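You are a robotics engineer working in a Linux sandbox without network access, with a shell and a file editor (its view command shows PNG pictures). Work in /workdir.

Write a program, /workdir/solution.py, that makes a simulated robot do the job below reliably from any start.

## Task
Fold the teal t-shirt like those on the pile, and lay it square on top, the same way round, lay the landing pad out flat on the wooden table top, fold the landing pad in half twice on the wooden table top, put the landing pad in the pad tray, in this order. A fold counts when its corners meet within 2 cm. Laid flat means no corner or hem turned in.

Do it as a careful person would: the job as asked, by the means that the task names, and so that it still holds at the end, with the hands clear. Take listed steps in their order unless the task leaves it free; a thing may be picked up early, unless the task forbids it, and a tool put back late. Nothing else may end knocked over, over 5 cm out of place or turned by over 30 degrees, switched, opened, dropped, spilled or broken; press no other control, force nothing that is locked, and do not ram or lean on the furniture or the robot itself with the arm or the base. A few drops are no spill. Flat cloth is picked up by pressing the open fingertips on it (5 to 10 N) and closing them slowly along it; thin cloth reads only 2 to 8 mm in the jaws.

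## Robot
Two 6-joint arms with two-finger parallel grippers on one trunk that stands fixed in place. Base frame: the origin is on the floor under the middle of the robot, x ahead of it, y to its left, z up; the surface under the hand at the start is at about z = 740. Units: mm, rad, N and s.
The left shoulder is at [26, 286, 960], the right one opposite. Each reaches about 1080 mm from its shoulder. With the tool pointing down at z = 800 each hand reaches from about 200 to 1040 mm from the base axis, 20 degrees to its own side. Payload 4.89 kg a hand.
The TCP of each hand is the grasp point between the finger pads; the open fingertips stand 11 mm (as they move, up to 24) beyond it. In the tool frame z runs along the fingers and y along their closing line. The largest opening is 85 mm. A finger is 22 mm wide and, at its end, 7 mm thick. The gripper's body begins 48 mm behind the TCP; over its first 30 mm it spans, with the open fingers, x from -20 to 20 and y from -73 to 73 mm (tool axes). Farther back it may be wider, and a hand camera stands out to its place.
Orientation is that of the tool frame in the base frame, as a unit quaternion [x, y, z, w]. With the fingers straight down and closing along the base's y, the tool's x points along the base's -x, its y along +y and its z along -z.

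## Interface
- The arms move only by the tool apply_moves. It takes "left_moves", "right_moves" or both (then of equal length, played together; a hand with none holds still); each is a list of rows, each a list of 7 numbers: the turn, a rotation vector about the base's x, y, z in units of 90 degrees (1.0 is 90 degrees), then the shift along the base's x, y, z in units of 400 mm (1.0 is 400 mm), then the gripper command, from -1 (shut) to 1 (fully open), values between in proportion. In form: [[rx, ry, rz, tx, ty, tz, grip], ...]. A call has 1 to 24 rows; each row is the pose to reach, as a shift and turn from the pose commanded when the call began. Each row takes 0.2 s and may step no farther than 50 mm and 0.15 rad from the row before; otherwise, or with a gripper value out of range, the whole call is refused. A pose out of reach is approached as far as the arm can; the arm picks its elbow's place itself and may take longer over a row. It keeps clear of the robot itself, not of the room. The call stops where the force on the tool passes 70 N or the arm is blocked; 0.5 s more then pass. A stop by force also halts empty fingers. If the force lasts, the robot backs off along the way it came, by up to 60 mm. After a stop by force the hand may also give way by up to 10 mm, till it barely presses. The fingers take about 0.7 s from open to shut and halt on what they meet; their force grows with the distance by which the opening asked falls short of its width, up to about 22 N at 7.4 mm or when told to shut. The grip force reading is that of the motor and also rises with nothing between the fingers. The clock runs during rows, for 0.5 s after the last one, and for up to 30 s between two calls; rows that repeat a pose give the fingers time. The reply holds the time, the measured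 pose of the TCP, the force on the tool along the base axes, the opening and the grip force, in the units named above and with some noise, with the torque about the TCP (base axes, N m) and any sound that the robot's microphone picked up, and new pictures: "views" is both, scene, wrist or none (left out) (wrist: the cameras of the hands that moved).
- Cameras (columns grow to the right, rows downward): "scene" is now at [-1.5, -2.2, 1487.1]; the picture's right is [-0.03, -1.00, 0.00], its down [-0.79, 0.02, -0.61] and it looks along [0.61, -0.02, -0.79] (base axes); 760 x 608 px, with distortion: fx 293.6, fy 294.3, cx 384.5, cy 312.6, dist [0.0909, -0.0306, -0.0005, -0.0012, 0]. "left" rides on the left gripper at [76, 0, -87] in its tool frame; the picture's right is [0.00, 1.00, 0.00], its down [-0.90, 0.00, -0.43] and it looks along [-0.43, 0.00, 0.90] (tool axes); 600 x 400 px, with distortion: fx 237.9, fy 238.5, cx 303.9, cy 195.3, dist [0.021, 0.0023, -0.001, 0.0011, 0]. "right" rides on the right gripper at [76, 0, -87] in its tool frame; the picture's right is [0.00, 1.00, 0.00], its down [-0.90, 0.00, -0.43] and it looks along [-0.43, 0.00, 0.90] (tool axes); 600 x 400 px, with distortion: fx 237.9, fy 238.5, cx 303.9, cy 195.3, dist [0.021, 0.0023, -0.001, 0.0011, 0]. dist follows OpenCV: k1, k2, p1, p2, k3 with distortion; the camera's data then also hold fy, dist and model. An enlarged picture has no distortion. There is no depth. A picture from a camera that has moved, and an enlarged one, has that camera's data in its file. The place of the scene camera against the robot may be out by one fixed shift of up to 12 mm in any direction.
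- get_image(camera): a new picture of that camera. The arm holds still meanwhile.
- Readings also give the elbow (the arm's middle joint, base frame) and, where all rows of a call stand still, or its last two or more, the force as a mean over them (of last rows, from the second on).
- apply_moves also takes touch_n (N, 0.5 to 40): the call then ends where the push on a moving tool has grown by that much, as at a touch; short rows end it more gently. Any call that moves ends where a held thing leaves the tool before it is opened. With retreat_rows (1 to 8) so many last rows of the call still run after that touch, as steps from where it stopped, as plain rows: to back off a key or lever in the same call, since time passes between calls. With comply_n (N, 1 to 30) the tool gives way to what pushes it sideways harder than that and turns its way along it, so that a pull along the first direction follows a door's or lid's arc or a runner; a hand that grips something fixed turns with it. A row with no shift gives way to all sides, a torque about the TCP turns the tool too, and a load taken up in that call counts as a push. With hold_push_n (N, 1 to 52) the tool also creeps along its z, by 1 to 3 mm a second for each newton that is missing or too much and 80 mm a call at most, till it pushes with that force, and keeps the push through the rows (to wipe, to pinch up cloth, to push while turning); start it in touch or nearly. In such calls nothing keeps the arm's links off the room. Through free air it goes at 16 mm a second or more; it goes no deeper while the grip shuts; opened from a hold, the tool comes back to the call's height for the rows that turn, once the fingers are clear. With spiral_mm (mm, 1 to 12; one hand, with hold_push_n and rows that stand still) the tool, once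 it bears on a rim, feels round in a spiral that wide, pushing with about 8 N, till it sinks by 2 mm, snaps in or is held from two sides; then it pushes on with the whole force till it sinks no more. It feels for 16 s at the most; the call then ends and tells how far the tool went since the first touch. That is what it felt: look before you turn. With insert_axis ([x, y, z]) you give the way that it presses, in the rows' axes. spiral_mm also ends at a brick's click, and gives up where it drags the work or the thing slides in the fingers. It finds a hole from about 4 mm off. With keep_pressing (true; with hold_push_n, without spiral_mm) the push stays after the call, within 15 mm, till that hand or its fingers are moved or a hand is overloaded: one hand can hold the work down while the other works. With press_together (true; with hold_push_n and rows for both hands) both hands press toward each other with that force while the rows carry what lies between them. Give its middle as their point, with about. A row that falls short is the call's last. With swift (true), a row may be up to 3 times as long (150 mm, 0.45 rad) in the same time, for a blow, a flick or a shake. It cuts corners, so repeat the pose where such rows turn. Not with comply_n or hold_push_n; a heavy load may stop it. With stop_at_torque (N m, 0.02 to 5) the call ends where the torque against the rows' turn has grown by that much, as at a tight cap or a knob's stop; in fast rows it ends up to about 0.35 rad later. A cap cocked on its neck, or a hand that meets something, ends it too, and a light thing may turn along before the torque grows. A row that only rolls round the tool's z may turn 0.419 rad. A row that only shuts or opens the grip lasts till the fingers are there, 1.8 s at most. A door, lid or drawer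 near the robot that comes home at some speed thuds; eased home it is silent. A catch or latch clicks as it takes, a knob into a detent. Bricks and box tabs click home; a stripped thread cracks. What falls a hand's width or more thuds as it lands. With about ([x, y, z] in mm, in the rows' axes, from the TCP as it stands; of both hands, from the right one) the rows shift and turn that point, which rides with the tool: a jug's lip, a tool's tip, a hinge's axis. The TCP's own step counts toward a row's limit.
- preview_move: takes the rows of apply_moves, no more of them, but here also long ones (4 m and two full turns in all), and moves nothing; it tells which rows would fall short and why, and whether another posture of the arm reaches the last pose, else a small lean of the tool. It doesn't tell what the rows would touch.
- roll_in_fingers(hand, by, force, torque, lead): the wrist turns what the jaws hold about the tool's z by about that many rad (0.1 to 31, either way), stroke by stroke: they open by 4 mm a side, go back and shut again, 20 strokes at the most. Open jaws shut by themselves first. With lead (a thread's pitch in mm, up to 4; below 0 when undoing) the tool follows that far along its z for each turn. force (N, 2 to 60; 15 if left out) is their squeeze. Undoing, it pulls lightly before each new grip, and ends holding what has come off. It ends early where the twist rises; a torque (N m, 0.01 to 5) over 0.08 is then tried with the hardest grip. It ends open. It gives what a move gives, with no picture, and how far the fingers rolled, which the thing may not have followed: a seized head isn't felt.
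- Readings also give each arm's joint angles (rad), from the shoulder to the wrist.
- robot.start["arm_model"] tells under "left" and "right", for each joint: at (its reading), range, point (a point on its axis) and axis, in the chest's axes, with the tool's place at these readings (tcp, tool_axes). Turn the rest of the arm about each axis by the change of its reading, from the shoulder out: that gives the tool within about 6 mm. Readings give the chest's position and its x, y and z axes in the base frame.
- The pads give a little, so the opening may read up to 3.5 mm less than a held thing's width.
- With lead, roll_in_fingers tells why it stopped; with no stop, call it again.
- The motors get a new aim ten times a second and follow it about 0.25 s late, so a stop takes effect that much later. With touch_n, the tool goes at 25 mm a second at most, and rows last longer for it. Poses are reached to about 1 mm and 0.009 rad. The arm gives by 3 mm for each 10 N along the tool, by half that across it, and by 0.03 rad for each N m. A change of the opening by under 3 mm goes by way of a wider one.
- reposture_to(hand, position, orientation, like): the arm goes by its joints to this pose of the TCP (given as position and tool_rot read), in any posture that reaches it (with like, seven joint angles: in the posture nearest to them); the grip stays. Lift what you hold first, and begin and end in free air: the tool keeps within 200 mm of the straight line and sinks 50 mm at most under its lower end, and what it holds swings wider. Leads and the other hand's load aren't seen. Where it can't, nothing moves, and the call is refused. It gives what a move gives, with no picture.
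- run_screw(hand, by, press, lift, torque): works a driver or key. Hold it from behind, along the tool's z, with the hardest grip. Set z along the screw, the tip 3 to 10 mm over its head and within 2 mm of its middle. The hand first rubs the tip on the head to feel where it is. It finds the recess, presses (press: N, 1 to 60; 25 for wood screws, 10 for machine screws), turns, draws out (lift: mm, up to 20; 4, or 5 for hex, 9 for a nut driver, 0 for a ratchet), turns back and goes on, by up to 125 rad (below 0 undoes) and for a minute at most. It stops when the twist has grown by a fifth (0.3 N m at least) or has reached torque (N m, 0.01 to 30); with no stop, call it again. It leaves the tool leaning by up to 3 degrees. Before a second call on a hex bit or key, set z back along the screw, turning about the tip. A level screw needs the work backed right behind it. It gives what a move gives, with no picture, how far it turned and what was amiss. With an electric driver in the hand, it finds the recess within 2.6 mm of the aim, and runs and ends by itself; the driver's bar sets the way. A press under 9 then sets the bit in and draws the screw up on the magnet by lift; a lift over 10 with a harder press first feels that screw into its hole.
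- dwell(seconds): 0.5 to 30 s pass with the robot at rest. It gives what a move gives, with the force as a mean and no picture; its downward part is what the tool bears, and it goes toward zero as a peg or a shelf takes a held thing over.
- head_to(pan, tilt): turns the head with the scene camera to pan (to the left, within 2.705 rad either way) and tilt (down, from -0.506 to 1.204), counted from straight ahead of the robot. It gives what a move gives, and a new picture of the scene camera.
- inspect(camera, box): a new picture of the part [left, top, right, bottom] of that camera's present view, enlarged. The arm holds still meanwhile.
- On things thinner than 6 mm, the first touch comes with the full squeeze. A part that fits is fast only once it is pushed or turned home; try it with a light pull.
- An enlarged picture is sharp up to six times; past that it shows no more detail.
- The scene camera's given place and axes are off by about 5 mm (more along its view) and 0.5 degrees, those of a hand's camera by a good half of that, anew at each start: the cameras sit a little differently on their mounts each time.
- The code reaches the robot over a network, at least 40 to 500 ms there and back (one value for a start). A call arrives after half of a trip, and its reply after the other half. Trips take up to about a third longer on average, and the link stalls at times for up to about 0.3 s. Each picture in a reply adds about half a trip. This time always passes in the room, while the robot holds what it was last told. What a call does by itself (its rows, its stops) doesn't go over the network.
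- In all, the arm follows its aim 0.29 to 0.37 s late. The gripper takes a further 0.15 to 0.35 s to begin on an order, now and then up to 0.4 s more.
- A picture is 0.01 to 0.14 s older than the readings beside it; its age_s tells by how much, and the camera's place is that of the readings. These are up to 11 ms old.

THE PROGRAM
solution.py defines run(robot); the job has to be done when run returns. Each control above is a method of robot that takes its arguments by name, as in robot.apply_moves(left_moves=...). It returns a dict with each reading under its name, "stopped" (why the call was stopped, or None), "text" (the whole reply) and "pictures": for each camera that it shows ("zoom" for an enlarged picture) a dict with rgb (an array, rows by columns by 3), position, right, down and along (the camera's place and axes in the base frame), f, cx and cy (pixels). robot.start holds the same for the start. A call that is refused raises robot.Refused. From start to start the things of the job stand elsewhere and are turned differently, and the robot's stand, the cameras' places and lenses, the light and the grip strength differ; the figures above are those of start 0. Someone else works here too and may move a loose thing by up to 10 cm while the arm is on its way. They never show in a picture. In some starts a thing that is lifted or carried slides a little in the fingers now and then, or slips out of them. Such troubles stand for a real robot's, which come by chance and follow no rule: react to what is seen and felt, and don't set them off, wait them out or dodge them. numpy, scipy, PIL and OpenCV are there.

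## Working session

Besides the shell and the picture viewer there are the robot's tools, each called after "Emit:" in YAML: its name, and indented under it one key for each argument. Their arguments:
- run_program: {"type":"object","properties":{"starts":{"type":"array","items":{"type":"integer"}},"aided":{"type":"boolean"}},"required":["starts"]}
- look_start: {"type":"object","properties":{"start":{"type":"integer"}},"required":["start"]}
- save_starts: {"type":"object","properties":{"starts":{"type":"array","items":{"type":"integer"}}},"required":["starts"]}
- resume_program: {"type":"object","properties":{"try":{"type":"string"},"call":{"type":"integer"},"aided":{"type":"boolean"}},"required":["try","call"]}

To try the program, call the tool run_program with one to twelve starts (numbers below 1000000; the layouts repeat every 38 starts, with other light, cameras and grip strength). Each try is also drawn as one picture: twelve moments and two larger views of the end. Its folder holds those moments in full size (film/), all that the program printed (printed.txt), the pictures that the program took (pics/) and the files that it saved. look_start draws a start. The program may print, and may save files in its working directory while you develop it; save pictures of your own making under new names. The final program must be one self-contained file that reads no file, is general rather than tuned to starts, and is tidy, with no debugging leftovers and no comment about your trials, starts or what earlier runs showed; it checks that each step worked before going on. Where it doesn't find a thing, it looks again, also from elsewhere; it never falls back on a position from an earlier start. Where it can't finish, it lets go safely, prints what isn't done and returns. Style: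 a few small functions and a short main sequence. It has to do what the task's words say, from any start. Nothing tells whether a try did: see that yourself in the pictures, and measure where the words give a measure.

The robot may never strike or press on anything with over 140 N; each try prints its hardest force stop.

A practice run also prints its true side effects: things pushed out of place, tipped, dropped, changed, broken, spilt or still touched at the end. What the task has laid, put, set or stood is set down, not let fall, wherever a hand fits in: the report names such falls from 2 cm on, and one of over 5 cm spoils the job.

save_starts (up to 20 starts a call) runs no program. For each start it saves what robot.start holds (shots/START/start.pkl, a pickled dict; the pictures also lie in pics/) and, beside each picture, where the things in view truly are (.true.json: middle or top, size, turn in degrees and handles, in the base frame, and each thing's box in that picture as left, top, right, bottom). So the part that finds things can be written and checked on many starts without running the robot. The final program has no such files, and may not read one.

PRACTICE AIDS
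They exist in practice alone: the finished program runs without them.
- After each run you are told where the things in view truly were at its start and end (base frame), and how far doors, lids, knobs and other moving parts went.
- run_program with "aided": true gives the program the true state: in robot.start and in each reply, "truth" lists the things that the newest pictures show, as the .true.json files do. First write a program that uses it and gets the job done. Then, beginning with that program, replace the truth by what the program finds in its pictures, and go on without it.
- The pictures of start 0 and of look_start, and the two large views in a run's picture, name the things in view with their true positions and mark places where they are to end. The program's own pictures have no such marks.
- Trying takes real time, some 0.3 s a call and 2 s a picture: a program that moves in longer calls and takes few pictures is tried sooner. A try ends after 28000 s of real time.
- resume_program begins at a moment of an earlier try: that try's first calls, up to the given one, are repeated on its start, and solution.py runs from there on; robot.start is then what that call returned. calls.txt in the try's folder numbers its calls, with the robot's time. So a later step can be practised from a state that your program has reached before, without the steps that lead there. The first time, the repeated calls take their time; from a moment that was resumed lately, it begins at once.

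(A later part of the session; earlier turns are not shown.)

View /workdir/my/m.png

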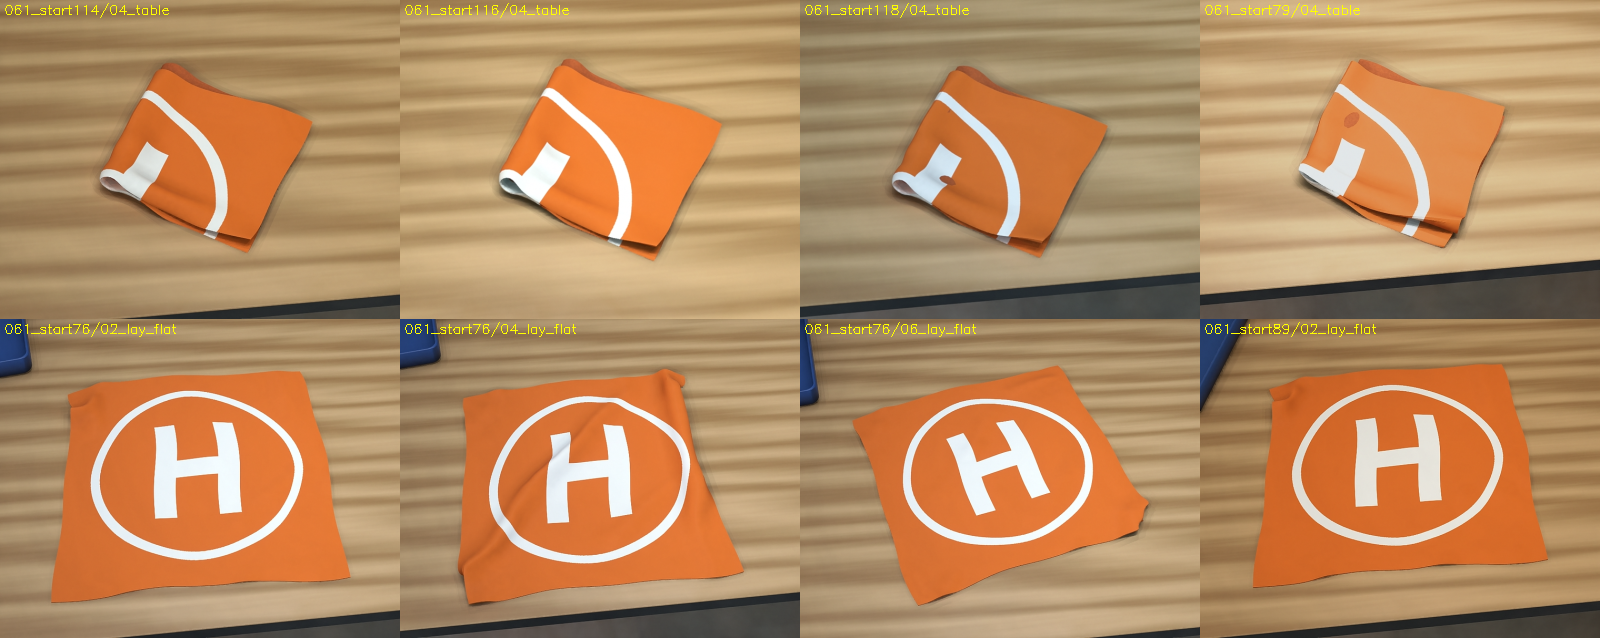

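```bash
cd /workdir && cat src/00_head* src/10_arms* src/20_eye*
```

```text
"""Folds the t-shirt onto the pile; lays the landing pad out, folds it twice and puts it in its tray.

Every fold is made alike: two hands pinch the cloth on the fold line, lift it till it hangs, and lay it down again.
"""
import itertools

import cv2
import numpy as np
from scipy import ndimage
from scipy.optimize import least_squares
from scipy.spatial.transform import Rotation as Rot

HANDS = ("left", "right")
SIDE = {"left": 1, "right": -1}
SHOULDER = {hand: np.array([60.0, 420.0 * side, 960.0]) for hand, side in SIDE.items()}
UP = np.array([0.0, 0.0, 1.0])
QUARTER = np.pi / 2
TABLE = 740.0               # height of the table top
TIP = 24.0                  # shut fingertips beyond the TCP
REACH = 803.0               # usable stretch from shoulder to wrist
PAD_SIDE = 380.0
BARE_CORNER = 108.0         # from a corner of the pad to its print
PILE_TOP = 42.0
TRAY_RIM = 35.0
TRAY_FLOOR = 4.0
MEET = 20.0                 # corners this close count as meeting


class Failed(Exception):
    """A step did not work out."""


def require(condition, otherwise):
    if not condition:
        raise Failed(otherwise)


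# ---------------------------------------------------------------- geometry

def unit(angle):
    return np.array([np.cos(angle), np.sin(angle)])


def heading(v):
    return float(np.arctan2(v[1], v[0]))


def wrap(angle, period=2 * np.pi):
    return (angle + period / 2) % period - period / 2


def area(outline):
    return cv2.contourArea(np.float32(outline))


def hull(outline):
    return cv2.convexHull(np.float32(outline))[:, 0]


def depth(outline, point):
    """How far the point lies inside the outline."""
    return cv2.pointPolygonTest(np.float32(outline), (float(point[0]), float(point[1])), True)


def evenly(outline, step=3.0):
    ring = np.vstack([outline, outline[:1]])
    way = np.r_[0, np.cumsum(np.linalg.norm(np.diff(ring, axis=0), axis=1))]
    return np.stack([np.interp(np.arange(0, way[-1] + 1e-6, step), way, axis) for axis in ring.T], 1)


class Frame:
    """A rectangle on the table: u runs along its angle, v to the left of that."""

    def __init__(self, centre, angle, size=(0, 0)):
        self.centre, self.angle, self.size = np.array(centre, float), angle, np.array(size, float)
        self.axes = np.array([unit(angle), unit(angle + QUARTER)])

    @classmethod
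    def fitted(cls, outline, near):
        """The rectangle that follows an outline's sides, with u the direction closest to `near`."""
        chords = (outline - np.roll(outline, 12, 0)) @ [1, 1j]
        axes = cls((0, 0), near + wrap(np.angle((chords ** 4).sum()) / 4 - near, QUARTER))
        low, high = np.percentile(axes.local(outline), [5, 95], axis=0)
        return cls(axes.at(*(low + high) / 2), axes.angle, high - low)

    def at(self, u, v=0.0):
        return self.centre + (u, v) @ self.axes

    def local(self, points):
        return (points - self.centre) @ self.axes.T

    def turned(self, quarters):
        return Frame(self.centre, self.angle + quarters * QUARTER, np.roll(self.size, quarters))

    def lengthwise(self):
        """The same rectangle with u along its long side, away from the robot."""
        return self.turned(-1 if self.angle > 0 else 1) if self.size[1] > 1.4 * self.size[0] else self

    def edges(self, outline, u):
        """The v of the outline's left and right edge at u."""
        local = self.local(outline)
        off = np.abs(local[:, 0] - u)
        across = local[off < off.min() + 5, 1]
        return np.array([across.max(), across.min()])

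    def rim(self):
        return evenly(self.centre + np.array([(1, 1), (-1, 1), (-1, -1), (1, -1)]) * self.size / 2 @ self.axes, 24)


# ---------------------------------------------------------------- arms

def pose(xy, height, yaw=0.0, lean=(0, 0), opening=0.0):
    """Fingertips at xy and height over the table; the wrist leans toward `lean` (rad)."""
    return np.array([xy[0], xy[1], height, yaw, lean[0], lean[1], opening], float)


def moved(p, by=(0, 0, 0), opening=None):
    return np.r_[p[:3] + by, p[3:6], p[6] if opening is None else opening]


def shortfall(opening):
    """How far open fingertips stay short of shut ones."""
    return 13 * (opening / 85) ** 2.3


def rotation(p):
    return Rot.from_rotvec([-p[5], p[4], 0]) * Rot.from_quat([-np.sin(p[3] / 2), np.cos(p[3] / 2), 0, 0])


def tcp(p):
    return p[:3] + TABLE * UP - rotation(p).apply(TIP * UP)


def arm_shape(hand, p):
    """The arm's stretch, its pan angle and balls (x, y, z, radius) that cover its links."""
    tx, ty, tz = rotation(p).as_matrix().T
    base = SHOULDER[hand]
    tip = p[:3] + TABLE * UP
    wrist = tip - 266 * tz
    span = max(np.hypot(*(wrist - base)[:2]), 135)
    pan = heading(wrist - base) + SIDE[hand] * np.arcsin(134 / span)
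    out, left = np.r_[unit(pan), 0], np.r_[unit(pan + np.pi / 2), 0]
    inward = -SIDE[hand] * left
    link = np.cross(tz, left)
    link /= np.linalg.norm(link)
    knuckle = wrist - 100 * link
    far, high = (knuckle - base) @ out, (knuckle - base)[2]
    stretch = np.hypot(far, high)
    rise = np.arctan2(high, far) + np.arccos(np.clip((stretch ** 2 + 425 ** 2 - 392 ** 2) / (850 * stretch), -1, 1))
    elbow = base + 425 * (np.cos(rise) * out + np.sin(rise) * UP)
    rods = [(base - 120 * UP, base, 70, 3), (base, base + 150 * inward, 90, 3),
            (base + 138 * inward, elbow + 138 * inward, 64, 9), (elbow, elbow + 150 * inward, 98, 3),
            (elbow, knuckle - 127 * inward, 44, 9), (knuckle - 145 * inward, knuckle, 44, 4),
            (knuckle - 20 * link, wrist, 44, 4), (wrist - 20 * tz, tip - 110 * tz, 44, 5),
            (tip - 90 * tz - 42 * ty, tip - 90 * tz + 42 * ty, 26, 3),
            (tip - 115 * tz + 50 * tx, tip - 115 * tz + 80 * tx, 25, 2), (tip - 50 * tz, tip - 12 * tz, 18, 2)]
    balls = [np.c_[np.linspace(a, b, n), np.full(n, r)] for a, b, r, n in rods]
    return stretch, pan, np.vstack(balls)


def reaching(hand, p):
    """The pose, leaned toward the shoulder as far as it takes to reach it."""
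    home = SHOULDER[hand][:2] - p[:2]
    p = p.copy()
    for _ in range(40):
        if arm_shape(hand, p)[0] <= REACH:
            break
        p[4:6] += 0.03 * home / np.linalg.norm(home)
    return p


def arm_gap(step):
    a, b = (arm_shape(h, step[h])[2] for h in HANDS)
    return (np.linalg.norm(a[:, None, :3] - b[None, :, :3], axis=2) - a[:, None, 3] - b[None, :, 3]).min()


def eased(step, gap=15):
    """The step, with the wrists leaned so that the arms reach it and keep apart."""
    for lean in np.arange(0, 0.5, 0.04):
        poses = {h: reaching(h, p + pose((0, 0), 0, 0, (0, SIDE[h] * lean))) for h, p in step.items()}
        if len(poses) < 2 or arm_gap(poses) > gap:
            break
    return poses


def straight(start, end, pace):
    """The rows from one step to another."""
    change = {h: end[h] - start[h] for h in start}
    n = int(max(max(np.linalg.norm(d[:3]) / pace, np.linalg.norm(d[3:6]) / 0.11) for d in change.values())) + 1
    return [{h: start[h] + change[h] * (i + 1) / n for h in start} for i in range(n)]


def feasible(step, spare=70):
    """Whether the two arms can take these poses with little leaning."""
    for hand, p in step.items():
        stretch, pan, balls = arm_shape(hand, p)
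        cramped = np.linalg.norm(p[:2] - SHOULDER[hand][:2]) < 308 or stretch < 180 + 45 * np.linalg.norm(p[4:6])
        low = (balls[3:-7] @ (0, 0, 1, -1)).min() < TABLE + 30
        if cramped or low or stretch > REACH + spare + 0.2 * p[2] or abs(p[3] - pan) > 3:
            return False
    return arm_gap({h: reaching(h, p) for h, p in step.items()}) > 15


def parked(hand, aside=0):
    return pose((560 - aside, 580 + aside if hand == "left" else -680 - aside / 2), 300)


class Arms:
    """Moves the hands through poses, each step given as {hand: pose}."""

    def __init__(self, robot):
        self.robot, self.state, self.laden = robot, robot.start, {}
        self.grip = {h: self.opening(h) if self.opening(h) > 18 else 0.0 for h in HANDS}

    def opening(self, hand):
        return self.state[hand + "_opening"]

    def at(self, hand):
        rot = Rot.from_quat(self.state[hand + "_tool_rot"])
        back = -rot.apply(UP)
        lean = back[:2] / np.sinc(np.arccos(min(back[2], 1.0)) / np.pi)
        ahead = (Rot.from_rotvec([lean[1], -lean[0], 0]) * rot).apply([-1, 0, 0])
        tip = np.array(self.state[hand + "_position"]) - TIP * back
        pan = -SIDE[hand] * self.state[hand + "_joint angles"][0]
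        return pose(tip, tip[2] - TABLE, pan + wrap(heading(ahead) - pan), lean, self.grip[hand])

    def play(self, rows, **options):
        moves = {}
        for h in rows[0]:
            now = self.at(h)
            moves[h + "_moves"] = [np.r_[(rotation(r[h]) * rotation(now).inv()).as_rotvec() / (np.pi / 2),
                                         (tcp(r[h]) - tcp(now)) / 400,
                                         np.clip(r[h][6] / 42.5 - 1, -1, 1)].tolist() for r in rows]
        self.state = self.robot.apply_moves(**moves, **options)
        self.grip.update({h: p[6] for h, p in rows[-1].items()})

    def go(self, *steps, pace=42):
        """Runs through the steps at `pace` mm a row, and goes on if cloth slips from a hand."""
        rows = [{h: self.at(h) for h in steps[0]}]
        for step in steps:
            way = straight(rows[-1], eased(step), pace)
            if len(step) == 2 and min(map(arm_gap, way)) < 10:
                way = straight(rows[-1], eased(min(way, key=arm_gap), 30), pace)
                way += straight(way[-1], eased(step), pace)
            rows += way
        del rows[0]
        while rows:
            self.play(rows[:24])
            misses = [max(np.linalg.norm((self.at(h) - p)[:6] * np.repeat([1, 150], 3)) for h, p in row.items())
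                      for row in rows[:24]]
            if "left the tool" in (self.state["stopped"] or ""):
                return self.go(*rows[np.argmin(misses):], pace=pace + 1)
            require(not self.state["stopped"] and misses[-1] < 16, "an arm was held up")
            rows = rows[24:]

    def park(self, aside=0):
        """Takes the hands out of the head camera's view."""
        self.put_down()
        risen = {h: pose(p, max(p[2], 150), p[3]) for h, p in zip(HANDS, map(self.at, HANDS))}
        if any(np.linalg.norm((risen[h] - parked(h, aside))[:3]) > 10 for h in HANDS):
            self.go(risen, {h: parked(h, aside) for h in HANDS})

    def holding(self, hands):
        return all(self.opening(h) > 0.8 for h in hands)

    def tension(self):
        """The pull of what is stretched between the hands."""
        pull = np.subtract(self.state["right_wrist_force"], self.state["left_wrist_force"])
        return pull[:2] @ unit(heading(self.at("left") - self.at("right"))) / 2

    def let_go(self, opening, hands=HANDS):
        opened = {h: moved(self.at(h), opening=opening) for h in self.laden if h in hands}
        self.laden = {h: self.at(h) for h in self.laden if h not in hands}
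        self.play([opened])
        self.go({h: moved(p, -rotation(p).apply(40 * UP)) for h, p in opened.items()}, pace=15)

    def put_down(self):
        """Takes whatever the hands hold back to where it lay, lowers it till they touch, and lets go."""
        if self.laden:
            self.go({h: np.r_[p[:2], self.at(h)[2], p[3:6], 0] for h, p in self.laden.items()})
            now = {h: self.at(h) for h in self.laden}
            self.play(straight(now, {h: moved(p, min(15 - p[2], 0) * UP) for h, p in now.items()}, 20), touch_n=4)
            self.let_go(50)


# ---------------------------------------------------------------- pictures

# log(red / green) and log(blue / green), counted from those of the wood
TINTS = {"wood": (0, 0), "face": (0.43, -0.49), "back": (0.43, -0.17), "grey": (-0.22, 0.35),
         "teal": (-0.8, 0.42), "blue": (-0.69, 0.9), "joint": (-0.58, 0.57)}
COLOURS = {"t-shirt": ["teal"], "pad": ["face", "back"], "tray": ["blue"]}


def project(cam, points):
    seen = (np.asarray(points, float) - cam["position"]) @ np.c_[cam["right"], cam["down"], cam["along"]]
    flat = seen[..., :2] / np.maximum(seen[..., 2:], 1)
    k1, k2 = cam.get("dist", (0, 0))[:2]
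    r2 = np.minimum((flat ** 2).sum(-1, keepdims=True), 2)
    return flat * (1 + k1 * r2 + k2 * r2 ** 2) * cam["f"] + (cam["cx"], cam["cy"])


def raised(xy, height):
    xy = np.atleast_2d(xy)
    return np.c_[xy, np.full(len(xy), TABLE + height)]


def corrected(cam, error):
    turn = Rot.from_rotvec(error[3:])
    return {**cam, "position": cam["position"] + error[:3], **{k: turn.apply(cam[k]) for k in ("right", "down", "along")}}


def morph(mask, how, size):
    return cv2.morphologyEx(np.uint8(mask), how, cv2.getStructuringElement(cv2.MORPH_ELLIPSE, (size | 1, size | 1)))


class View:
    """An undistorted picture with its pixels sorted by colour."""

    def __init__(self, cam):
        self.cam = cam
        self.logs = np.log(cv2.GaussianBlur(np.float32(cam["rgb"]), (0, 0), 1) + 4)
        tint = self.logs[..., ::2] - self.logs[..., 1:2]
        wood = np.abs(tint - (0.24, -0.39)).max(-1) < 0.16
        tint -= np.median(tint[wood], 0) if wood.any() else (0.24, -0.39)
        self.light = self.logs[..., 1] - np.median(self.logs[wood | ~wood.any(), 1])
        self.kind = np.argmin([np.linalg.norm(tint - t, axis=-1) for t in TINTS.values()], 0)
        self.kind[self.mask("wood") & (self.light < -0.9)] = list(TINTS).index("grey")

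    def mask(self, *tints):
        return np.isin(self.kind, [list(TINTS).index(t) for t in tints])

    def shows(self, tints, places, height=0):
        """Which of these places on the table show one of the tints."""
        pixels = project(self.cam, raised(places, height))
        return ndimage.map_coordinates(np.uint8(self.mask(*tints)), pixels.T[::-1], order=0) > 0

    def on_plane(self, pixels, height):
        c = self.cam
        flat = (np.atleast_2d(pixels) - (c["cx"], c["cy"])) / c["f"]
        rays = flat @ [c["right"], c["down"]] + c["along"]
        return c["position"][:2] + rays[:, :2] * (TABLE + height - c["position"][2]) / np.minimum(rays[:, 2:], -0.05)

    def traced(self, mask, height, least):
        """The outlines in mm of a mask's patches of at least that area, the largest first."""
        found = sorted(cv2.findContours(mask, cv2.RETR_EXTERNAL, cv2.CHAIN_APPROX_NONE)[0], key=cv2.contourArea)
        outlines = [self.on_plane(c[:, 0], height) for c in found[::-1]]
        return [evenly(o) for o in outlines if area(o) > least and np.linalg.norm(o.mean(0)) < 1400]

    def outlines(self, tints, height, least=12000):
        """The outlines of the patches of these tints with their white print."""
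        mask = morph(self.mask(*tints), cv2.MORPH_OPEN, 3)
        white = self.mask("grey") & (self.light > 0) & morph(mask, cv2.MORPH_DILATE, int(self.cam["f"] / 22))
        if "face" in tints:
            mask = morph(mask | morph(white, cv2.MORPH_OPEN, 3), cv2.MORPH_CLOSE, 7)
        return self.traced(mask, height, least)

    def layers(self, height):
        """The outlines of the stretches of the pad's face that no edge crosses."""
        light = self.logs[..., :2].mean(-1)
        edges = ndimage.gaussian_gradient_magnitude(light - ndimage.gaussian_filter(light, 4), 1) > 6 / self.cam["f"]
        return self.traced(morph(self.mask("face") & ~edges, cv2.MORPH_OPEN, 7), height, 300)


class Eye:
    """Finds things on the table in enlarged pictures."""

    def __init__(self, robot, arms):
        self.robot, self.arms, self.error, self.pan = robot, arms, np.zeros(6), None

    def turn(self, pan):
        if pan != self.pan:
            self.pan, self.scene = pan, self.robot.head_to(pan=pan - 0.1, tilt=0.92)["pictures"]["scene"]

    def look(self, places=None, height=0):
        size = np.array(self.scene["rgb"].shape[1::-1])
        box = np.r_[0, 0, size]
        if places is not None:
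            pixels = project(self.scene, raised(places, height))
            low = np.clip(pixels.min(0) - 25, 0, size - 60)
            box = np.r_[low, np.clip(pixels.max(0) + 25, low + 60, size)]
        zoom = self.robot.inspect(camera="scene", box=box.astype(int).tolist())["pictures"]["zoom"]
        return View(corrected(zoom, self.error))

    def from_hand(self, hand, box=(0, 0, 600, 400)):
        return View(self.robot.inspect(camera=hand, box=list(box))["pictures"]["zoom"])

    def find(self, thing, height, near=None):
        """The outline of a thing: the patch of its colour that is nearest to a place, or else the largest."""
        for aside, pan in ((0, 0), (200, 0), (200, 0.45), (200, -0.45)):
            self.arms.park(aside)
            self.turn(pan)
            patches = self.look().outlines(COLOURS[thing], height)
            patches = [o for o in patches if near is None or depth(o, near) > -90]
            if not patches:
                continue
            rough = patches[0] if near is None else max(patches, key=lambda o: depth(o, near))
            self.view = self.look(rough, height)
            patches = [o for o in self.view.outlines(COLOURS[thing], height) if depth(hull(o), rough.mean(0)) > 0]
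            if patches:
                return patches[0]
        raise Failed(f"the {thing} is nowhere to be seen")

    def confirm(self, outline, height):
        """Makes sure that no bare table shows where a thing was seen."""
        inward = outline.mean(0) - outline
        inside = outline + 10 * inward / np.linalg.norm(inward, axis=1, keepdims=True)
        inside = [p for p in inside if depth(outline, p) > 5]
        require(self.look(outline, height).shows(["wood"], inside, height).mean() < 0.11, "something has been moved")

    def fingertip(self, p):
        """The camera, the end of the dark fingers at pose p, and the pixel where it shows."""
        view = self.look(Frame(p[:2], 0, (120, 120)).rim(), p[2])
        end = p[:3] + TABLE * UP + rotation(p).apply([11, 0, -7])
        at, back = project(view.cam, [end, end - rotation(p).apply(UP)])
        steps = np.array([at - back, (at - back)[::-1] * (-1, 1)])
        light = view.logs.max(-1)
        pixels = np.stack(np.indices(light.shape)[::-1], -1)
        ahead, aside = np.moveaxis((pixels - at) @ np.linalg.inv(steps), -1, 0)
        near = (np.abs(aside) < 45) & (np.abs(ahead + 10) < 45)
        dark = (light < np.percentile(light[near], 3) + 0.4) & ~view.mask("teal", "blue")
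        dark = near & (morph(dark, cv2.MORPH_OPEN, 7) > 0)
        if not dark.any():
            return None
        last = np.percentile(ahead[dark], 99.5)
        middle = np.percentile(aside[dark & (ahead > last - 10)], [3, 97]).mean()
        return view.cam, end, at + (last, middle) @ steps

    def calibrate(self):
        """Finds how the head camera sits on its mount, from where it sees the fingertips."""
        self.turn(0)
        sights = []
        for spots in (((720, 200), (720, -400)), ((470, 130), (520, -330)), ((480, -80), (740, -240))):
            self.arms.go({h: pose(xy, 90, heading(xy), 0.45 * unit(heading(xy))) for h, xy in zip(HANDS, spots)})
            sights += filter(None, (self.fingertip(self.arms.at(h)) for h in HANDS))
        scale = np.repeat([8, 0.008], 3)

        def misfit(e):
            return np.concatenate([e] + [(project(corrected(c, e * scale), p) - seen) * 1000 / c["f"] for c, p, seen in sights])
        rough = least_squares(misfit, np.zeros(6), loss="soft_l1").x
        self.error += least_squares(misfit, rough, loss="cauchy", f_scale=2).x * scale
```

```bash
cd /workdir && cat src/30_cloth* src/40_shirt*
```

```text
# ---------------------------------------------------------------- handling cloth

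# Ways to lay hanging cloth down: (u, height, lean along u, v) of the hands, in the frame that the cloth is to fill
SIDES_UNDER = [(120, 345, 0, 0), (-75, 151, 0, 0), (70, 14, 0.6, 0)]
HEM_UNDER = [(150, 228, 0, 0), (120, 200, 0, 0), (-95, 25, -0.6, 0)]
SPREAD = [(-220, 460, 0, 0), (-215, 350, 0, 0), (119, 45, 0, 0), (159, 12, 0, 0)]
DOUBLED = [(150, 210, 0, 0), (85, 160, 0, 0), (10, 85, -0.3, 0), (-75, 11, -0.6, 0)]
# Ways to draw a pack into its place: (u, height) of the hand, counted from where it belongs
ONTO_PILE = [(-110, PILE_TOP + 58), (-22, PILE_TOP + 52), (-2, PILE_TOP + 20)]
INTO_TRAY = [(-136, TRAY_RIM + 37), (-41, TRAY_RIM + 10), (14, 12)]
# Turns of the two hands that make their jaws close along u, or across it
CLOSING = (0, 0, 0.33, 0.67, 1, 1, 1)
ALONG, ACROSS = (-QUARTER, QUARTER), (0, 0)


def abreast(frame, half, u, height, lean=0.0, v=0.0, turns=ALONG, opening=0.0):
    """Both hands side by side in a frame; they lean apart if they are close."""
    tilt = np.interp(half, (90, 130), (0.2, 0)) * abs(np.sin(turns[0]))
    return {h: pose(frame.at(u, v + SIDE[h] * half), height, frame.angle + turn, (lean, SIDE[h] * tilt) @ frame.axes, opening)
            for h, turn in zip(HANDS, turns)}


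def between(left, right):
    """The frame and the half distance of two hands at these places."""
    return Frame((left + right) / 2, wrap(heading(left - right) - QUARTER)), np.linalg.norm(left - right) / 2


def halving(frame):
    """Both hands at the line that halves a rectangle."""
    return [abreast(frame.lengthwise(), frame.size.min() / 2 - 20, 0, 0)]


class Bench:
    """The robot at its table."""

    def __init__(self, robot):
        self.arms = Arms(robot)
        self.eye = Eye(robot, self.arms)
        self.table, self.seen, self.pinched = None, {}, []

    def find(self, thing, height, near=None):
        self.seen[thing] = self.eye.find(thing, height, near)
        return self.seen[thing]

    def room(self, thing, wish, steps):
        """The frame nearest to the wish that is free for a thing and lets the arms run steps(frame)."""
        others = [hull(o) for name, o in self.seen.items() if name != thing]
        shifts = itertools.product(range(-300, 301, 30), range(-510, 511, 30), range(-300, 301, 75))
        for margin, (x, y, turn) in itertools.product((25, 0), sorted(shifts, key=np.linalg.norm)):
            frame = Frame(wish.centre + (x, y), wish.angle + turn / 500, wish.size)
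            if (all(depth(self.table, p) > margin and all(depth(o, p) < -10 - margin for o in others) for p in frame.rim())
                    and all(map(feasible, steps(frame)))):
                return frame
        raise Failed(f"there is no room for the {thing}")

    def approach(self, thing, grips):
        """Brings the hands over their places, and makes sure that the thing is still there."""
        self.arms.go(*({h: moved(p, z * UP) for h, p in grips.items()} for z in (130, 65)))
        self.eye.confirm(self.seen[thing], min(p[2] for p in grips.values()))

    def pinch(self, grips, toward=None, push=7.5):
        """Presses the open fingers on the cloth and shuts them; a finger on the side `toward` stays in its place."""
        arms = self.arms
        self.pinched = [p[:2] for p in grips.values()]
        arms.go({h: moved(p, rotation(p).apply(shortfall(p[6]) * UP)) for h, p in grips.items()}, pace=25)
        now = arms.laden = {h: arms.at(h) for h in grips}
        shut = {h: moved(p, opening=0) for h, p in now.items()}
        for h, p in now.items() if toward is not None else ():
            jaws = unit(p[3] + QUARTER)
            shut[h][:2] += np.sign((toward - p[:2]) @ jaws) * (p[6] / 2 - 3) * jaws
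        arms.play([{h: p + part * (shut[h] - p) for h, p in now.items()}
                   for part in ((0, 0, 1, 1) if toward is None else CLOSING)], hold_push_n=push)
        arms.play([{h: moved(arms.at(h), 1.5 * UP) for h in grips}] * 3)
        require(arms.holding(grips), "a pinch missed the cloth")

    def unpinch(self, opening, height):
        """Sets the fingertips on the table and opens them along it, which takes the pleat out."""
        now = {h: self.arms.at(h) for h in self.arms.laden}
        self.arms.go(*({h: moved(p, (height - shortfall(o) - p[2]) * UP, o) for h, p in now.items()}
                       for o in (0, 0, opening / 2, opening, opening + 10)), pace=8)
        self.arms.let_go(opening + 10)

    def wipe(self, thing, start, end, push=6):
        """Presses shut fingers on the cloth and slides it along the table."""
        self.approach(thing, start)
        self.arms.go(start, pace=25)
        start, end = eased(start), eased(end)
        self.arms.play([{h: p + (end[h] - p) * part for h, p in start.items()}
                        for part in np.r_[0, 0, np.linspace(0, 1, 14)]], hold_push_n=push)
        self.arms.go({h: moved(self.arms.at(h), 50 * UP) for h in end})

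    def take(self, thing, left, right, height=2, turns=ALONG, slack=15):
        """Pinches cloth at two places, raises it a little and draws it taut."""
        frame, half = between(left, right)
        inward = 21 if turns == ACROSS else 0
        grips = abreast(frame, half, 0, height, turns=turns, opening=48)
        self.approach(thing, grips)
        self.pinch(grips, frame.centre if inward else None)
        for half in half - inward + np.arange(0, slack + 1, 3 if slack < 20 else 6):
            self.arms.go(*[abreast(frame, half, 0, 60, turns=turns)] * 4)
            require(self.arms.holding(HANDS), "the cloth slipped out")
            if self.arms.tension() > 2:
                break

    def lay(self, thing, wish, way, next_steps=halving):
        """Lifts what both hands hold till it hangs, and lays it down near the wish, in reach for the next steps."""
        here, half = between(*(self.arms.at(h)[:2] for h in HANDS))
        half -= max(self.arms.tension() - 4, 0) / 1.5
        turns = [self.arms.at(h)[3] - here.angle for h in HANDS]

        def steps(frame):
            return [abreast(frame, half, *point, turns) for point in way]
        frame = self.room(thing, wish, lambda f: steps(f) + next_steps(f))
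        first, *rest = steps(frame)
        halfway = Frame((3 * here.centre + frame.at(way[0][0])) / 4, (3 * here.angle + frame.angle) / 4)
        self.arms.go(abreast(halfway, half, 0, way[0][1], turns=turns), *[first] * 5, pace=28)
        self.arms.go(*rest, pace=18 if way[0][1] < 300 else 22)
        self.pinched = [p[:2] for p in rest[-1].values()]
        return frame

    def smooth_out(self, ahead):
        """Undoes the pleats of two pinches: the fingers open on the table while the hands move apart."""
        frame, half = between(*(self.arms.at(h)[:2] for h in HANDS))
        self.arms.go(abreast(frame, half, 0, 2, turns=ACROSS), pace=10)
        self.arms.play([eased(abreast(frame, half + 27 * part, ahead * u, 2 - 4 * part ** 2, turns=ACROSS, opening=54 * part))
                        for part, u in zip((0, 0, 0.2, 0.4, 0.6, 0.8, 1, 1, 1, 1), (0,) * 7 + (7, 14, 21))], hold_push_n=5)
        self.arms.let_go(54)

    def tow(self, hand, pack, goal, onto, way):
        """Draws the folded cloth that a hand holds from the frame `pack` up into the frame `goal`."""
        held = self.arms.at(hand)

        def at(frame, ahead, height):
            return {hand: pose(frame.at(*pack.local(held[:2]) + (ahead, 0)), height, held[3] + frame.angle - pack.angle)}
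        run_up = np.clip(-goal.local(pack.centre)[0] - 40, 140, 300)
        self.arms.go(at(pack, 5, held[2] + 47), at(goal, -run_up, way[0][1]), pace=18)
        require(self.arms.holding([hand]), "the cloth slipped out")
        self.eye.confirm(self.seen[onto], 20)
        self.arms.go(*(at(goal, *point) for point in way), pace=16)
        self.arms.let_go(30)


# ---------------------------------------------------------------- the t-shirt

def survey(bench):
    bench.eye.calibrate()
    bench.arms.park()
    wood = bench.eye.look().outlines(["wood"], 0)
    require(wood, "the table is nowhere to be seen")
    bench.table = hull(np.vstack(wood))
    bench.find("tray", TRAY_RIM - 10)
    bench.find("pad", 2)
    bench.find("t-shirt", 3)
    return find_pile(bench, PILE_TOP - 8)


def find_pile(bench, height):
    """The frame of what tops the pile, as the right hand's camera sees it from above."""
    def seen_from(place):
        bench.arms.go({"right": pose(place + (25, 0), 290, 0, (0.1, 0), 85)})
        patches = bench.eye.from_hand("right").outlines(COLOURS["t-shirt"], height)
        return [o for o in patches if "t-shirt" not in bench.seen or depth(bench.seen["t-shirt"], o.mean(0)) < -40]
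    for place in np.array([(520, -650), (600, -400), (650, -100)]):
        for rough in seen_from(place):
            for outline in seen_from(rough.mean(0)):
                if depth(outline, rough.mean(0)) > 0:
                    bench.seen["pile"] = outline
                    return Frame.fitted(outline, 0)
    raise Failed("the pile is nowhere to be seen")


def fold_sides(bench, pile):
    """Lifts the shirt by its left fold line and lays it down with both sides underneath."""
    outline = bench.find("t-shirt", 3)
    shirt = Frame.fitted(outline, pile.angle)
    hem = -shirt.size[0] / 2
    line = shirt.edges(outline, hem + 100).mean() + 0.45 * pile.size[1]
    shoulder, hem = shirt.turned(-1).edges(outline, -line)
    bench.take("t-shirt", shirt.at(hem + 16, line), shirt.at(shoulder - 18, line), 4, (-QUARTER, -QUARTER))
    wish = Frame(shirt.at(30, -40), 0.87, (pile.size[1], shoulder - hem))
    laid = bench.lay("t-shirt", wish, SIDES_UNDER)
    bench.arms.let_go(26)
    strip = Frame.fitted(bench.find("t-shirt", 10, laid.centre), laid.angle - QUARTER)
    require(abs(strip.size[1] - pile.size[1]) < 45 and strip.size[0] > 1.7 * pile.size[0], "the shirt's sides are not folded")
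    return strip


def fold_across(bench, strip, pile):
    """Lifts the strip by its middle and lays it beside the pile, the hem under the neck."""
    outline = bench.find("t-shirt", 10, strip.centre)
    strip = Frame.fitted(outline, strip.angle)
    left, right = strip.edges(outline, 0)
    bench.take("t-shirt", strip.at(0, left - 20), strip.at(0, right + 20), 8, slack=0)
    laid = bench.lay("t-shirt", Frame(pile.at(0, 340), pile.angle, pile.size), HEM_UNDER)
    bench.arms.let_go(26)
    pack = Frame.fitted(bench.find("t-shirt", 16, laid.centre), laid.angle)
    require(np.abs(pack.size - pile.size).max() < 45, "the shirt is not folded across")
    return pack


def stack(bench, pack):
    outline = bench.find("t-shirt", 16, pack.centre)
    pack = Frame.fitted(outline, pack.angle)
    pile = find_pile(bench, PILE_TOP - 8)
    grip = {"right": pose(pack.at(0, pack.edges(outline, 0)[1] + 9), 7.5, pack.angle, -0.3 * pack.axes[1], 64)}
    bench.approach("t-shirt", grip)
    bench.pinch(grip, pack.centre)
    bench.tow("right", pack.turned(-1), pile.turned(-1), "pile", ONTO_PILE)
    del bench.seen["t-shirt"]
    bench.arms.park()
    top = find_pile(bench, PILE_TOP + 16)
    require(np.linalg.norm(top.centre - pile.centre) < 30 and (top.size < pile.size + 45).all(), "the shirt is not square on the pile")
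```

```bash
cd /workdir && cat src/50_flat* src/60_fold* src/70_job*
```

```text
# ---------------------------------------------------------------- laying the landing pad out

def corners(outline):
    """The outline's pointed corners: their tips, their inward directions and how far they are from square."""
    before, after = (np.roll(outline, k, 0) - outline for k in (10, -10))
    sense = np.sign(cv2.contourArea(np.float32(outline), True))
    angles = np.angle((before @ [1, 1j]) / (after @ [1, 1j])) * sense % (2 * np.pi)
    tips = np.flatnonzero((angles == ndimage.minimum_filter1d(angles, 21, mode="wrap")) & (angles < 2.4))
    return [(outline[i], unit(heading(before[i] + after[i])), abs(angles[i] - QUARTER)) for i in tips]


def farthest(outline, angle):
    return outline[np.argmax(outline @ unit(angle))]


def white_print(bench, outline):
    """The places on the pad that show its print."""
    places = outline.mean(0) + np.mgrid[-300:301:6, -300:301:6].reshape(2, -1).T
    return np.reshape([p for p in places[bench.eye.view.shows(["grey"], places, 4)] if depth(outline, p) > 3], (-1, 2))


def own_corners(bench, outline):
    """The outline's corners, each with a doubt that it is one of the pad's own, which are square and far from the print."""
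    white = white_print(bench, outline)
    return [(tip, inward, 40 * odd + BARE_CORNER - np.linalg.norm(white - tip, axis=1).min(initial=BARE_CORNER))
            for tip, inward, odd in corners(outline) if depth(hull(outline), tip) < 5]


def in_the_clear(bench, place):
    return depth(bench.table, place) > 25 and depth(bench.seen["tray"], place) < -50


def open_space(bench):
    return bench.room("pad", Frame((560, -30), 0, (PAD_SIDE + 20, PAD_SIDE + 20)), lambda frame: [])


def draw_in(bench, outline):
    """Slides the pad by its leading part toward the open table, holding the tray down if the two touch."""
    way = heading(open_space(bench).centre - outline.mean(0))
    place = farthest(outline, way)
    place = place + 50 * unit(heading(outline.mean(0) - place))
    tray, holding = bench.seen["tray"], {}
    if max(depth(tray, p) for p in outline) > -25:
        holding = {"left": pose(tray.mean(0) + 70 * unit(heading(outline.mean(0) - tray.mean(0))), TRAY_FLOOR + 2)}
    hand = "left" if place[1] > 0 and not holding else "right"
    bench.wipe("pad", {**holding, hand: pose(place, 3)}, {**holding, hand: pose(place + 130 * unit(way), 3)}, 10)


def draw_out(bench, outline):
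    """Opens a gathered pad by sliding its near corners apart, and then the ends of a diagonal."""
    line, half = between(*(farthest(outline, a) - 20 * unit(a) for a in (1.5 * QUARTER, 2.5 * QUARTER)))

    def apart(frame):
        return [abreast(frame, PAD_SIDE / 2 - 12, 0, 3, turns=ACROSS)]
    goal = bench.room("pad", Frame(line.at(10, -120), line.angle, (40, PAD_SIDE)), apart)
    bench.wipe("pad", abreast(line, half, 0, 3, turns=ACROSS), *apart(goal), 5)
    outline = bench.find("pad", 2)
    near, far = (farthest(outline, a) - inset * unit(a) for a, inset in ((1.5 * QUARTER, 20), (-0.27 * QUARTER, 38)))
    bench.wipe("pad", *({"left": pose(near, 3), "right": pose(p, 5)} for p in (far, near + 470 * unit(heading(far - near)))), 5)


def corner_grips(bench, outline):
    """Places to pinch at the two corners that most likely end one edge."""
    choices, rumpled = [], area(outline) < 0.95 * PAD_SIDE ** 2
    for left, right in itertools.permutations(own_corners(bench, outline), 2):
        edge, half = between(left[0], right[0])
        grips = [left[0] + 22 * left[1] - 22 * edge.axes[1], right[0] + 22 * right[1] + 22 * edge.axes[1]]
        line, apart = between(*grips)
        body = edge.local(outline)[:, 0]
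        if (90 < half < 210 and abs(edge.angle) < (1.9 if rumpled and body.mean() < 0 else 0.85)
                and all(feasible(abreast(line, apart - w, 0, 0, turns=ACROSS), 0) for w in (0, 20))):
            pleats = sum(np.linalg.norm(p - q) < 70 for p in grips for q in bench.pinched)
            cramped = sum(not in_the_clear(bench, p) for p in grips)
            awkward = 50 * cramped + 10 * (pleats + abs(edge.angle) + 2 * (body.mean() > 0))
            choices.append((left[2] + right[2] + awkward + min(body.max(), -body.min()) - half, grips))
    return min(choices, key=lambda choice: choice[0])[1] if choices else []


def hang_out(bench):
    """Lifts the pad by two corners and lays it down face up."""
    outline = bench.find("pad", 2)
    grips = corner_grips(bench, outline)
    if not (grips and all(in_the_clear(bench, p) for p in grips)):
        draw_in(bench, outline)
        raise Failed("the pad's corners were not free")
    line, half = between(*grips)
    face_up = len(white_print(bench, outline)) > 80
    ahead = 1 if (line.local(outline.mean(0))[0] < 0) == face_up else -1
    bench.take("pad", *grips, turns=ACROSS, slack=0.7 * PAD_SIDE - half)
    wish = Frame((560, -30), 1.3 * round(line.angle / QUARTER) * (ahead > 0), (PAD_SIDE + 20, PAD_SIDE + 20))
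    bench.lay("pad", wish, np.multiply(SPREAD, (ahead, 1, 1, 1)))
    bench.smooth_out(ahead)


def lay_flat(bench):
    bench.find("tray", TRAY_RIM - 10)
    outline = bench.find("pad", 2)
    if area(outline) < 0.45 * PAD_SIDE ** 2:
        draw_out(bench, outline)
    attempt(4, hang_out, bench)
    outline = bench.find("pad", 2)
    flat = Frame.fitted(outline, 0)
    rim = Frame(flat.centre, flat.angle, (PAD_SIDE, PAD_SIDE)).rim()
    require(min(depth(outline, p) for p in rim) > -20 and area(outline) > 0.95 * PAD_SIDE ** 2, "the pad does not lie flat")
    return flat


def shake_out(bench):
    """Lifts the pad by the top layer of one of its own corners, far from the print, till all folds fall open."""
    outline = bench.find("pad", 4)
    free = [corner for corner in own_corners(bench, outline) if in_the_clear(bench, corner[0] + 42 * corner[1])]
    require(free, "the pad's corners are not free")
    tip, inward, _ = min(free, key=lambda corner: corner[2])
    grip = {"left": pose(tip + 42 * inward, 4, wrap(heading(inward), np.pi), opening=46)}
    bench.approach("pad", grip)
    bench.pinch(grip)
    space = open_space(bench)
    bench.arms.go({"left": moved(grip["left"], 250 * UP, 0)}, {"left": pose(space.at(-120, 170), 580, -0.8)}, pace=30)
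    bench.arms.go({"left": pose(space.at(-130, 150), 470, -0.8)}, {"left": pose(space.at(160, -160), 20, -0.8)}, pace=22)
    bench.unpinch(46, 3)


# ---------------------------------------------------------------- folding the landing pad

def corner_stack(bench, stack, floor):
    """The top layer's corner and the corners that show beside it, in the frame `stack`, whose u points out of the pad."""
    bench.arms.go({"left": pose(stack.at(-35), 80, wrap(stack.angle - np.pi), opening=60)}, pace=30)
    view = bench.eye.from_hand("left", (200, 70, 410, 228))
    layers, whole = view.layers(floor + 5), view.outlines(COLOURS["pad"], floor + 2, 500)
    require(layers and whole, "the pad's corners are not where they were")
    top = stack.local(farthest(layers[0], stack.angle)) + (2, 0)
    tips = [stack.local(tip) for tip, inward, _ in corners(evenly(whole[0], 0.6)) if inward @ stack.axes[0] < -0.6]
    return top, [tip for tip in tips if np.linalg.norm(tip - top) > 5 and tip[0] > -30]


def even_corners(bench, angle, floor, covered=()):
    """Shifts the top layer till the corners that lie at this angle from the pad's middle meet."""
    stack = Frame(farthest(bench.find("pad", floor + 3), angle), angle)
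    yaw = wrap(angle - np.pi)
    bench.arms.go({"left": pose(stack.at(-35), 140, yaw, opening=60)})
    for shifts in range(5):
        top, others = corner_stack(bench, stack, floor)
        others = others or [stack.local(tip) for tip in covered]
        apart = max(np.linalg.norm(a - b) for a in others + [top] for b in others + [top])
        shift = np.mean(others or [top], 0) - (4, 0) - top
        require(apart < 55, "the pad's corners are far apart")
        if apart < 12 or np.linalg.norm(shift) < 6 or shifts == 4:
            return apart
        bench.pinch({"left": pose(stack.at(*top - (42, 0)), floor + 8, yaw, opening=44)}, push=5)
        bench.arms.go(*({"left": pose(stack.at(*top - (42, 0) + part * shift), floor + 18, yaw)} for part in (0, 0.7)), pace=8)
        bench.unpinch(44, floor + 7)


def swing(frame, half, turn):
    """The left hand on its way round the middle of the first fold."""
    height = np.interp(turn, (0, 0.35, 2.6, np.pi), (11, 60, 60, 24))
    lean = np.interp(turn, (0, 0.5), (0.6, -0.5))
    spoke = Frame(frame.at(-75 - 15 * np.sin(turn)), frame.angle + QUARTER - turn)
    return {"left": pose(spoke.at(np.sqrt(half ** 2 - height ** 2)), height, spoke.angle, lean * spoke.axes[1]),
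            "right": parked("right")}


def fold_once(bench):
    """Lifts the pad by its middle and lays it down doubled; the left hand keeps hold of its end of the fold."""
    outline = bench.find("pad", 2)
    flat = Frame.fitted(outline, 0)
    left, right = flat.edges(outline, 0)
    bench.take("pad", flat.at(-5, left - 17), flat.at(1, right + 17), turns=(QUARTER, QUARTER))
    laid = bench.lay("pad", Frame((560, 0), -0.5, (PAD_SIDE / 2, PAD_SIDE)), DOUBLED,
                     lambda frame: [swing(frame, 175, turn) for turn in (1, 2, 3)])
    require(bench.arms.holding(HANDS), "the cloth slipped out")
    bench.arms.let_go(26, ["right"])
    bench.arms.go({"right": moved(bench.arms.at("right"), 100 * UP)}, {"right": parked("right")})
    return laid


def fold_again(bench, laid):
    """Leads the held end of the fold round to the other end, which rolls one half over onto the other."""
    half = laid.local(bench.arms.at("left")[:2])[1]
    resting = [farthest(o, laid.angle - QUARTER / 2) for o in bench.eye.look(laid.rim()).outlines(COLOURS["pad"], 3)[:1]]
    bench.arms.go(*(swing(laid, half, turn) for turn in np.linspace(0, np.pi, 19)[1:]), pace=20)
    bench.arms.let_go(26)
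    return Frame.fitted(bench.find("pad", 10), laid.angle + QUARTER), resting


def fold_pad(bench, first):
    if not next(first, False):
        attempt(3, shake_out, bench)
    attempt(4, lay_flat, bench)
    pack, covered = fold_again(bench, attempt(3, fold_once, bench))
    require(np.abs(pack.size - PAD_SIDE / 2).max() < 28, "the folds came out askew")
    require(attempt(3, even_corners, bench, pack.angle + 2.5 * QUARTER, 0, covered) < MEET, "the corners do not meet")
    return pack


def put_in_tray(bench, pack):
    outline = bench.find("pad", 10)
    pack = Frame.fitted(outline, pack.angle)
    tray = Frame.fitted(bench.find("tray", TRAY_RIM - 10), heading(bench.seen["tray"].mean(0) - pack.at(-200)))
    fold = pack.turned(-1).edges(outline, 0)[0]
    grip = {"left": pose(pack.at(fold - 4), 8, pack.angle - QUARTER, opening=44)}
    bench.approach("pad", grip)
    bench.pinch(grip, pack.centre)
    bench.tow("left", pack, Frame(tray.at(0, -12), tray.angle), "tray", INTO_TRAY)
    require((np.abs(tray.local(bench.find("pad", 14))) < tray.size / 2 - 5).all(), "the pad is not inside the tray")
    return tray


# ---------------------------------------------------------------- the job

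def attempt(tries, step, bench, *known):
    """Repeats a step till it works; after a failure the hands first set down what they hold."""
    for left in reversed(range(tries)):
        try:
            return step(bench, *known)
        except (Failed, bench.arms.robot.Refused) as why:
            print(f"{step.__name__}: {why}")
            bench.arms.put_down()
            require(left, why)


def run(robot):
    bench = Bench(robot)
    to_do = ["fold the t-shirt", "lay it on the pile", "lay out and fold the landing pad", "put it in the tray"]
    try:
        pile = attempt(2, survey, bench)
        strip = attempt(3, fold_sides, bench, pile)
        shirt = attempt(3, fold_across, bench, strip, pile)
        to_do.pop(0)
        attempt(3, stack, bench, shirt)
        to_do.pop(0)
        pad = attempt(4, fold_pad, bench, iter([True]))
        to_do.pop(0)
        tray = attempt(3, put_in_tray, bench, pad)
        apart = attempt(3, even_corners, bench, tray.angle + 2.5 * QUARTER, TRAY_FLOOR)
        bench.arms.park()
        require(apart < MEET, "the corners do not meet in the tray")
        print("The job is done.")
    except (Failed, robot.Refused) as why:
        print(f"Gave up, as {why}. Not done: {', '.join(to_do)}.")
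```

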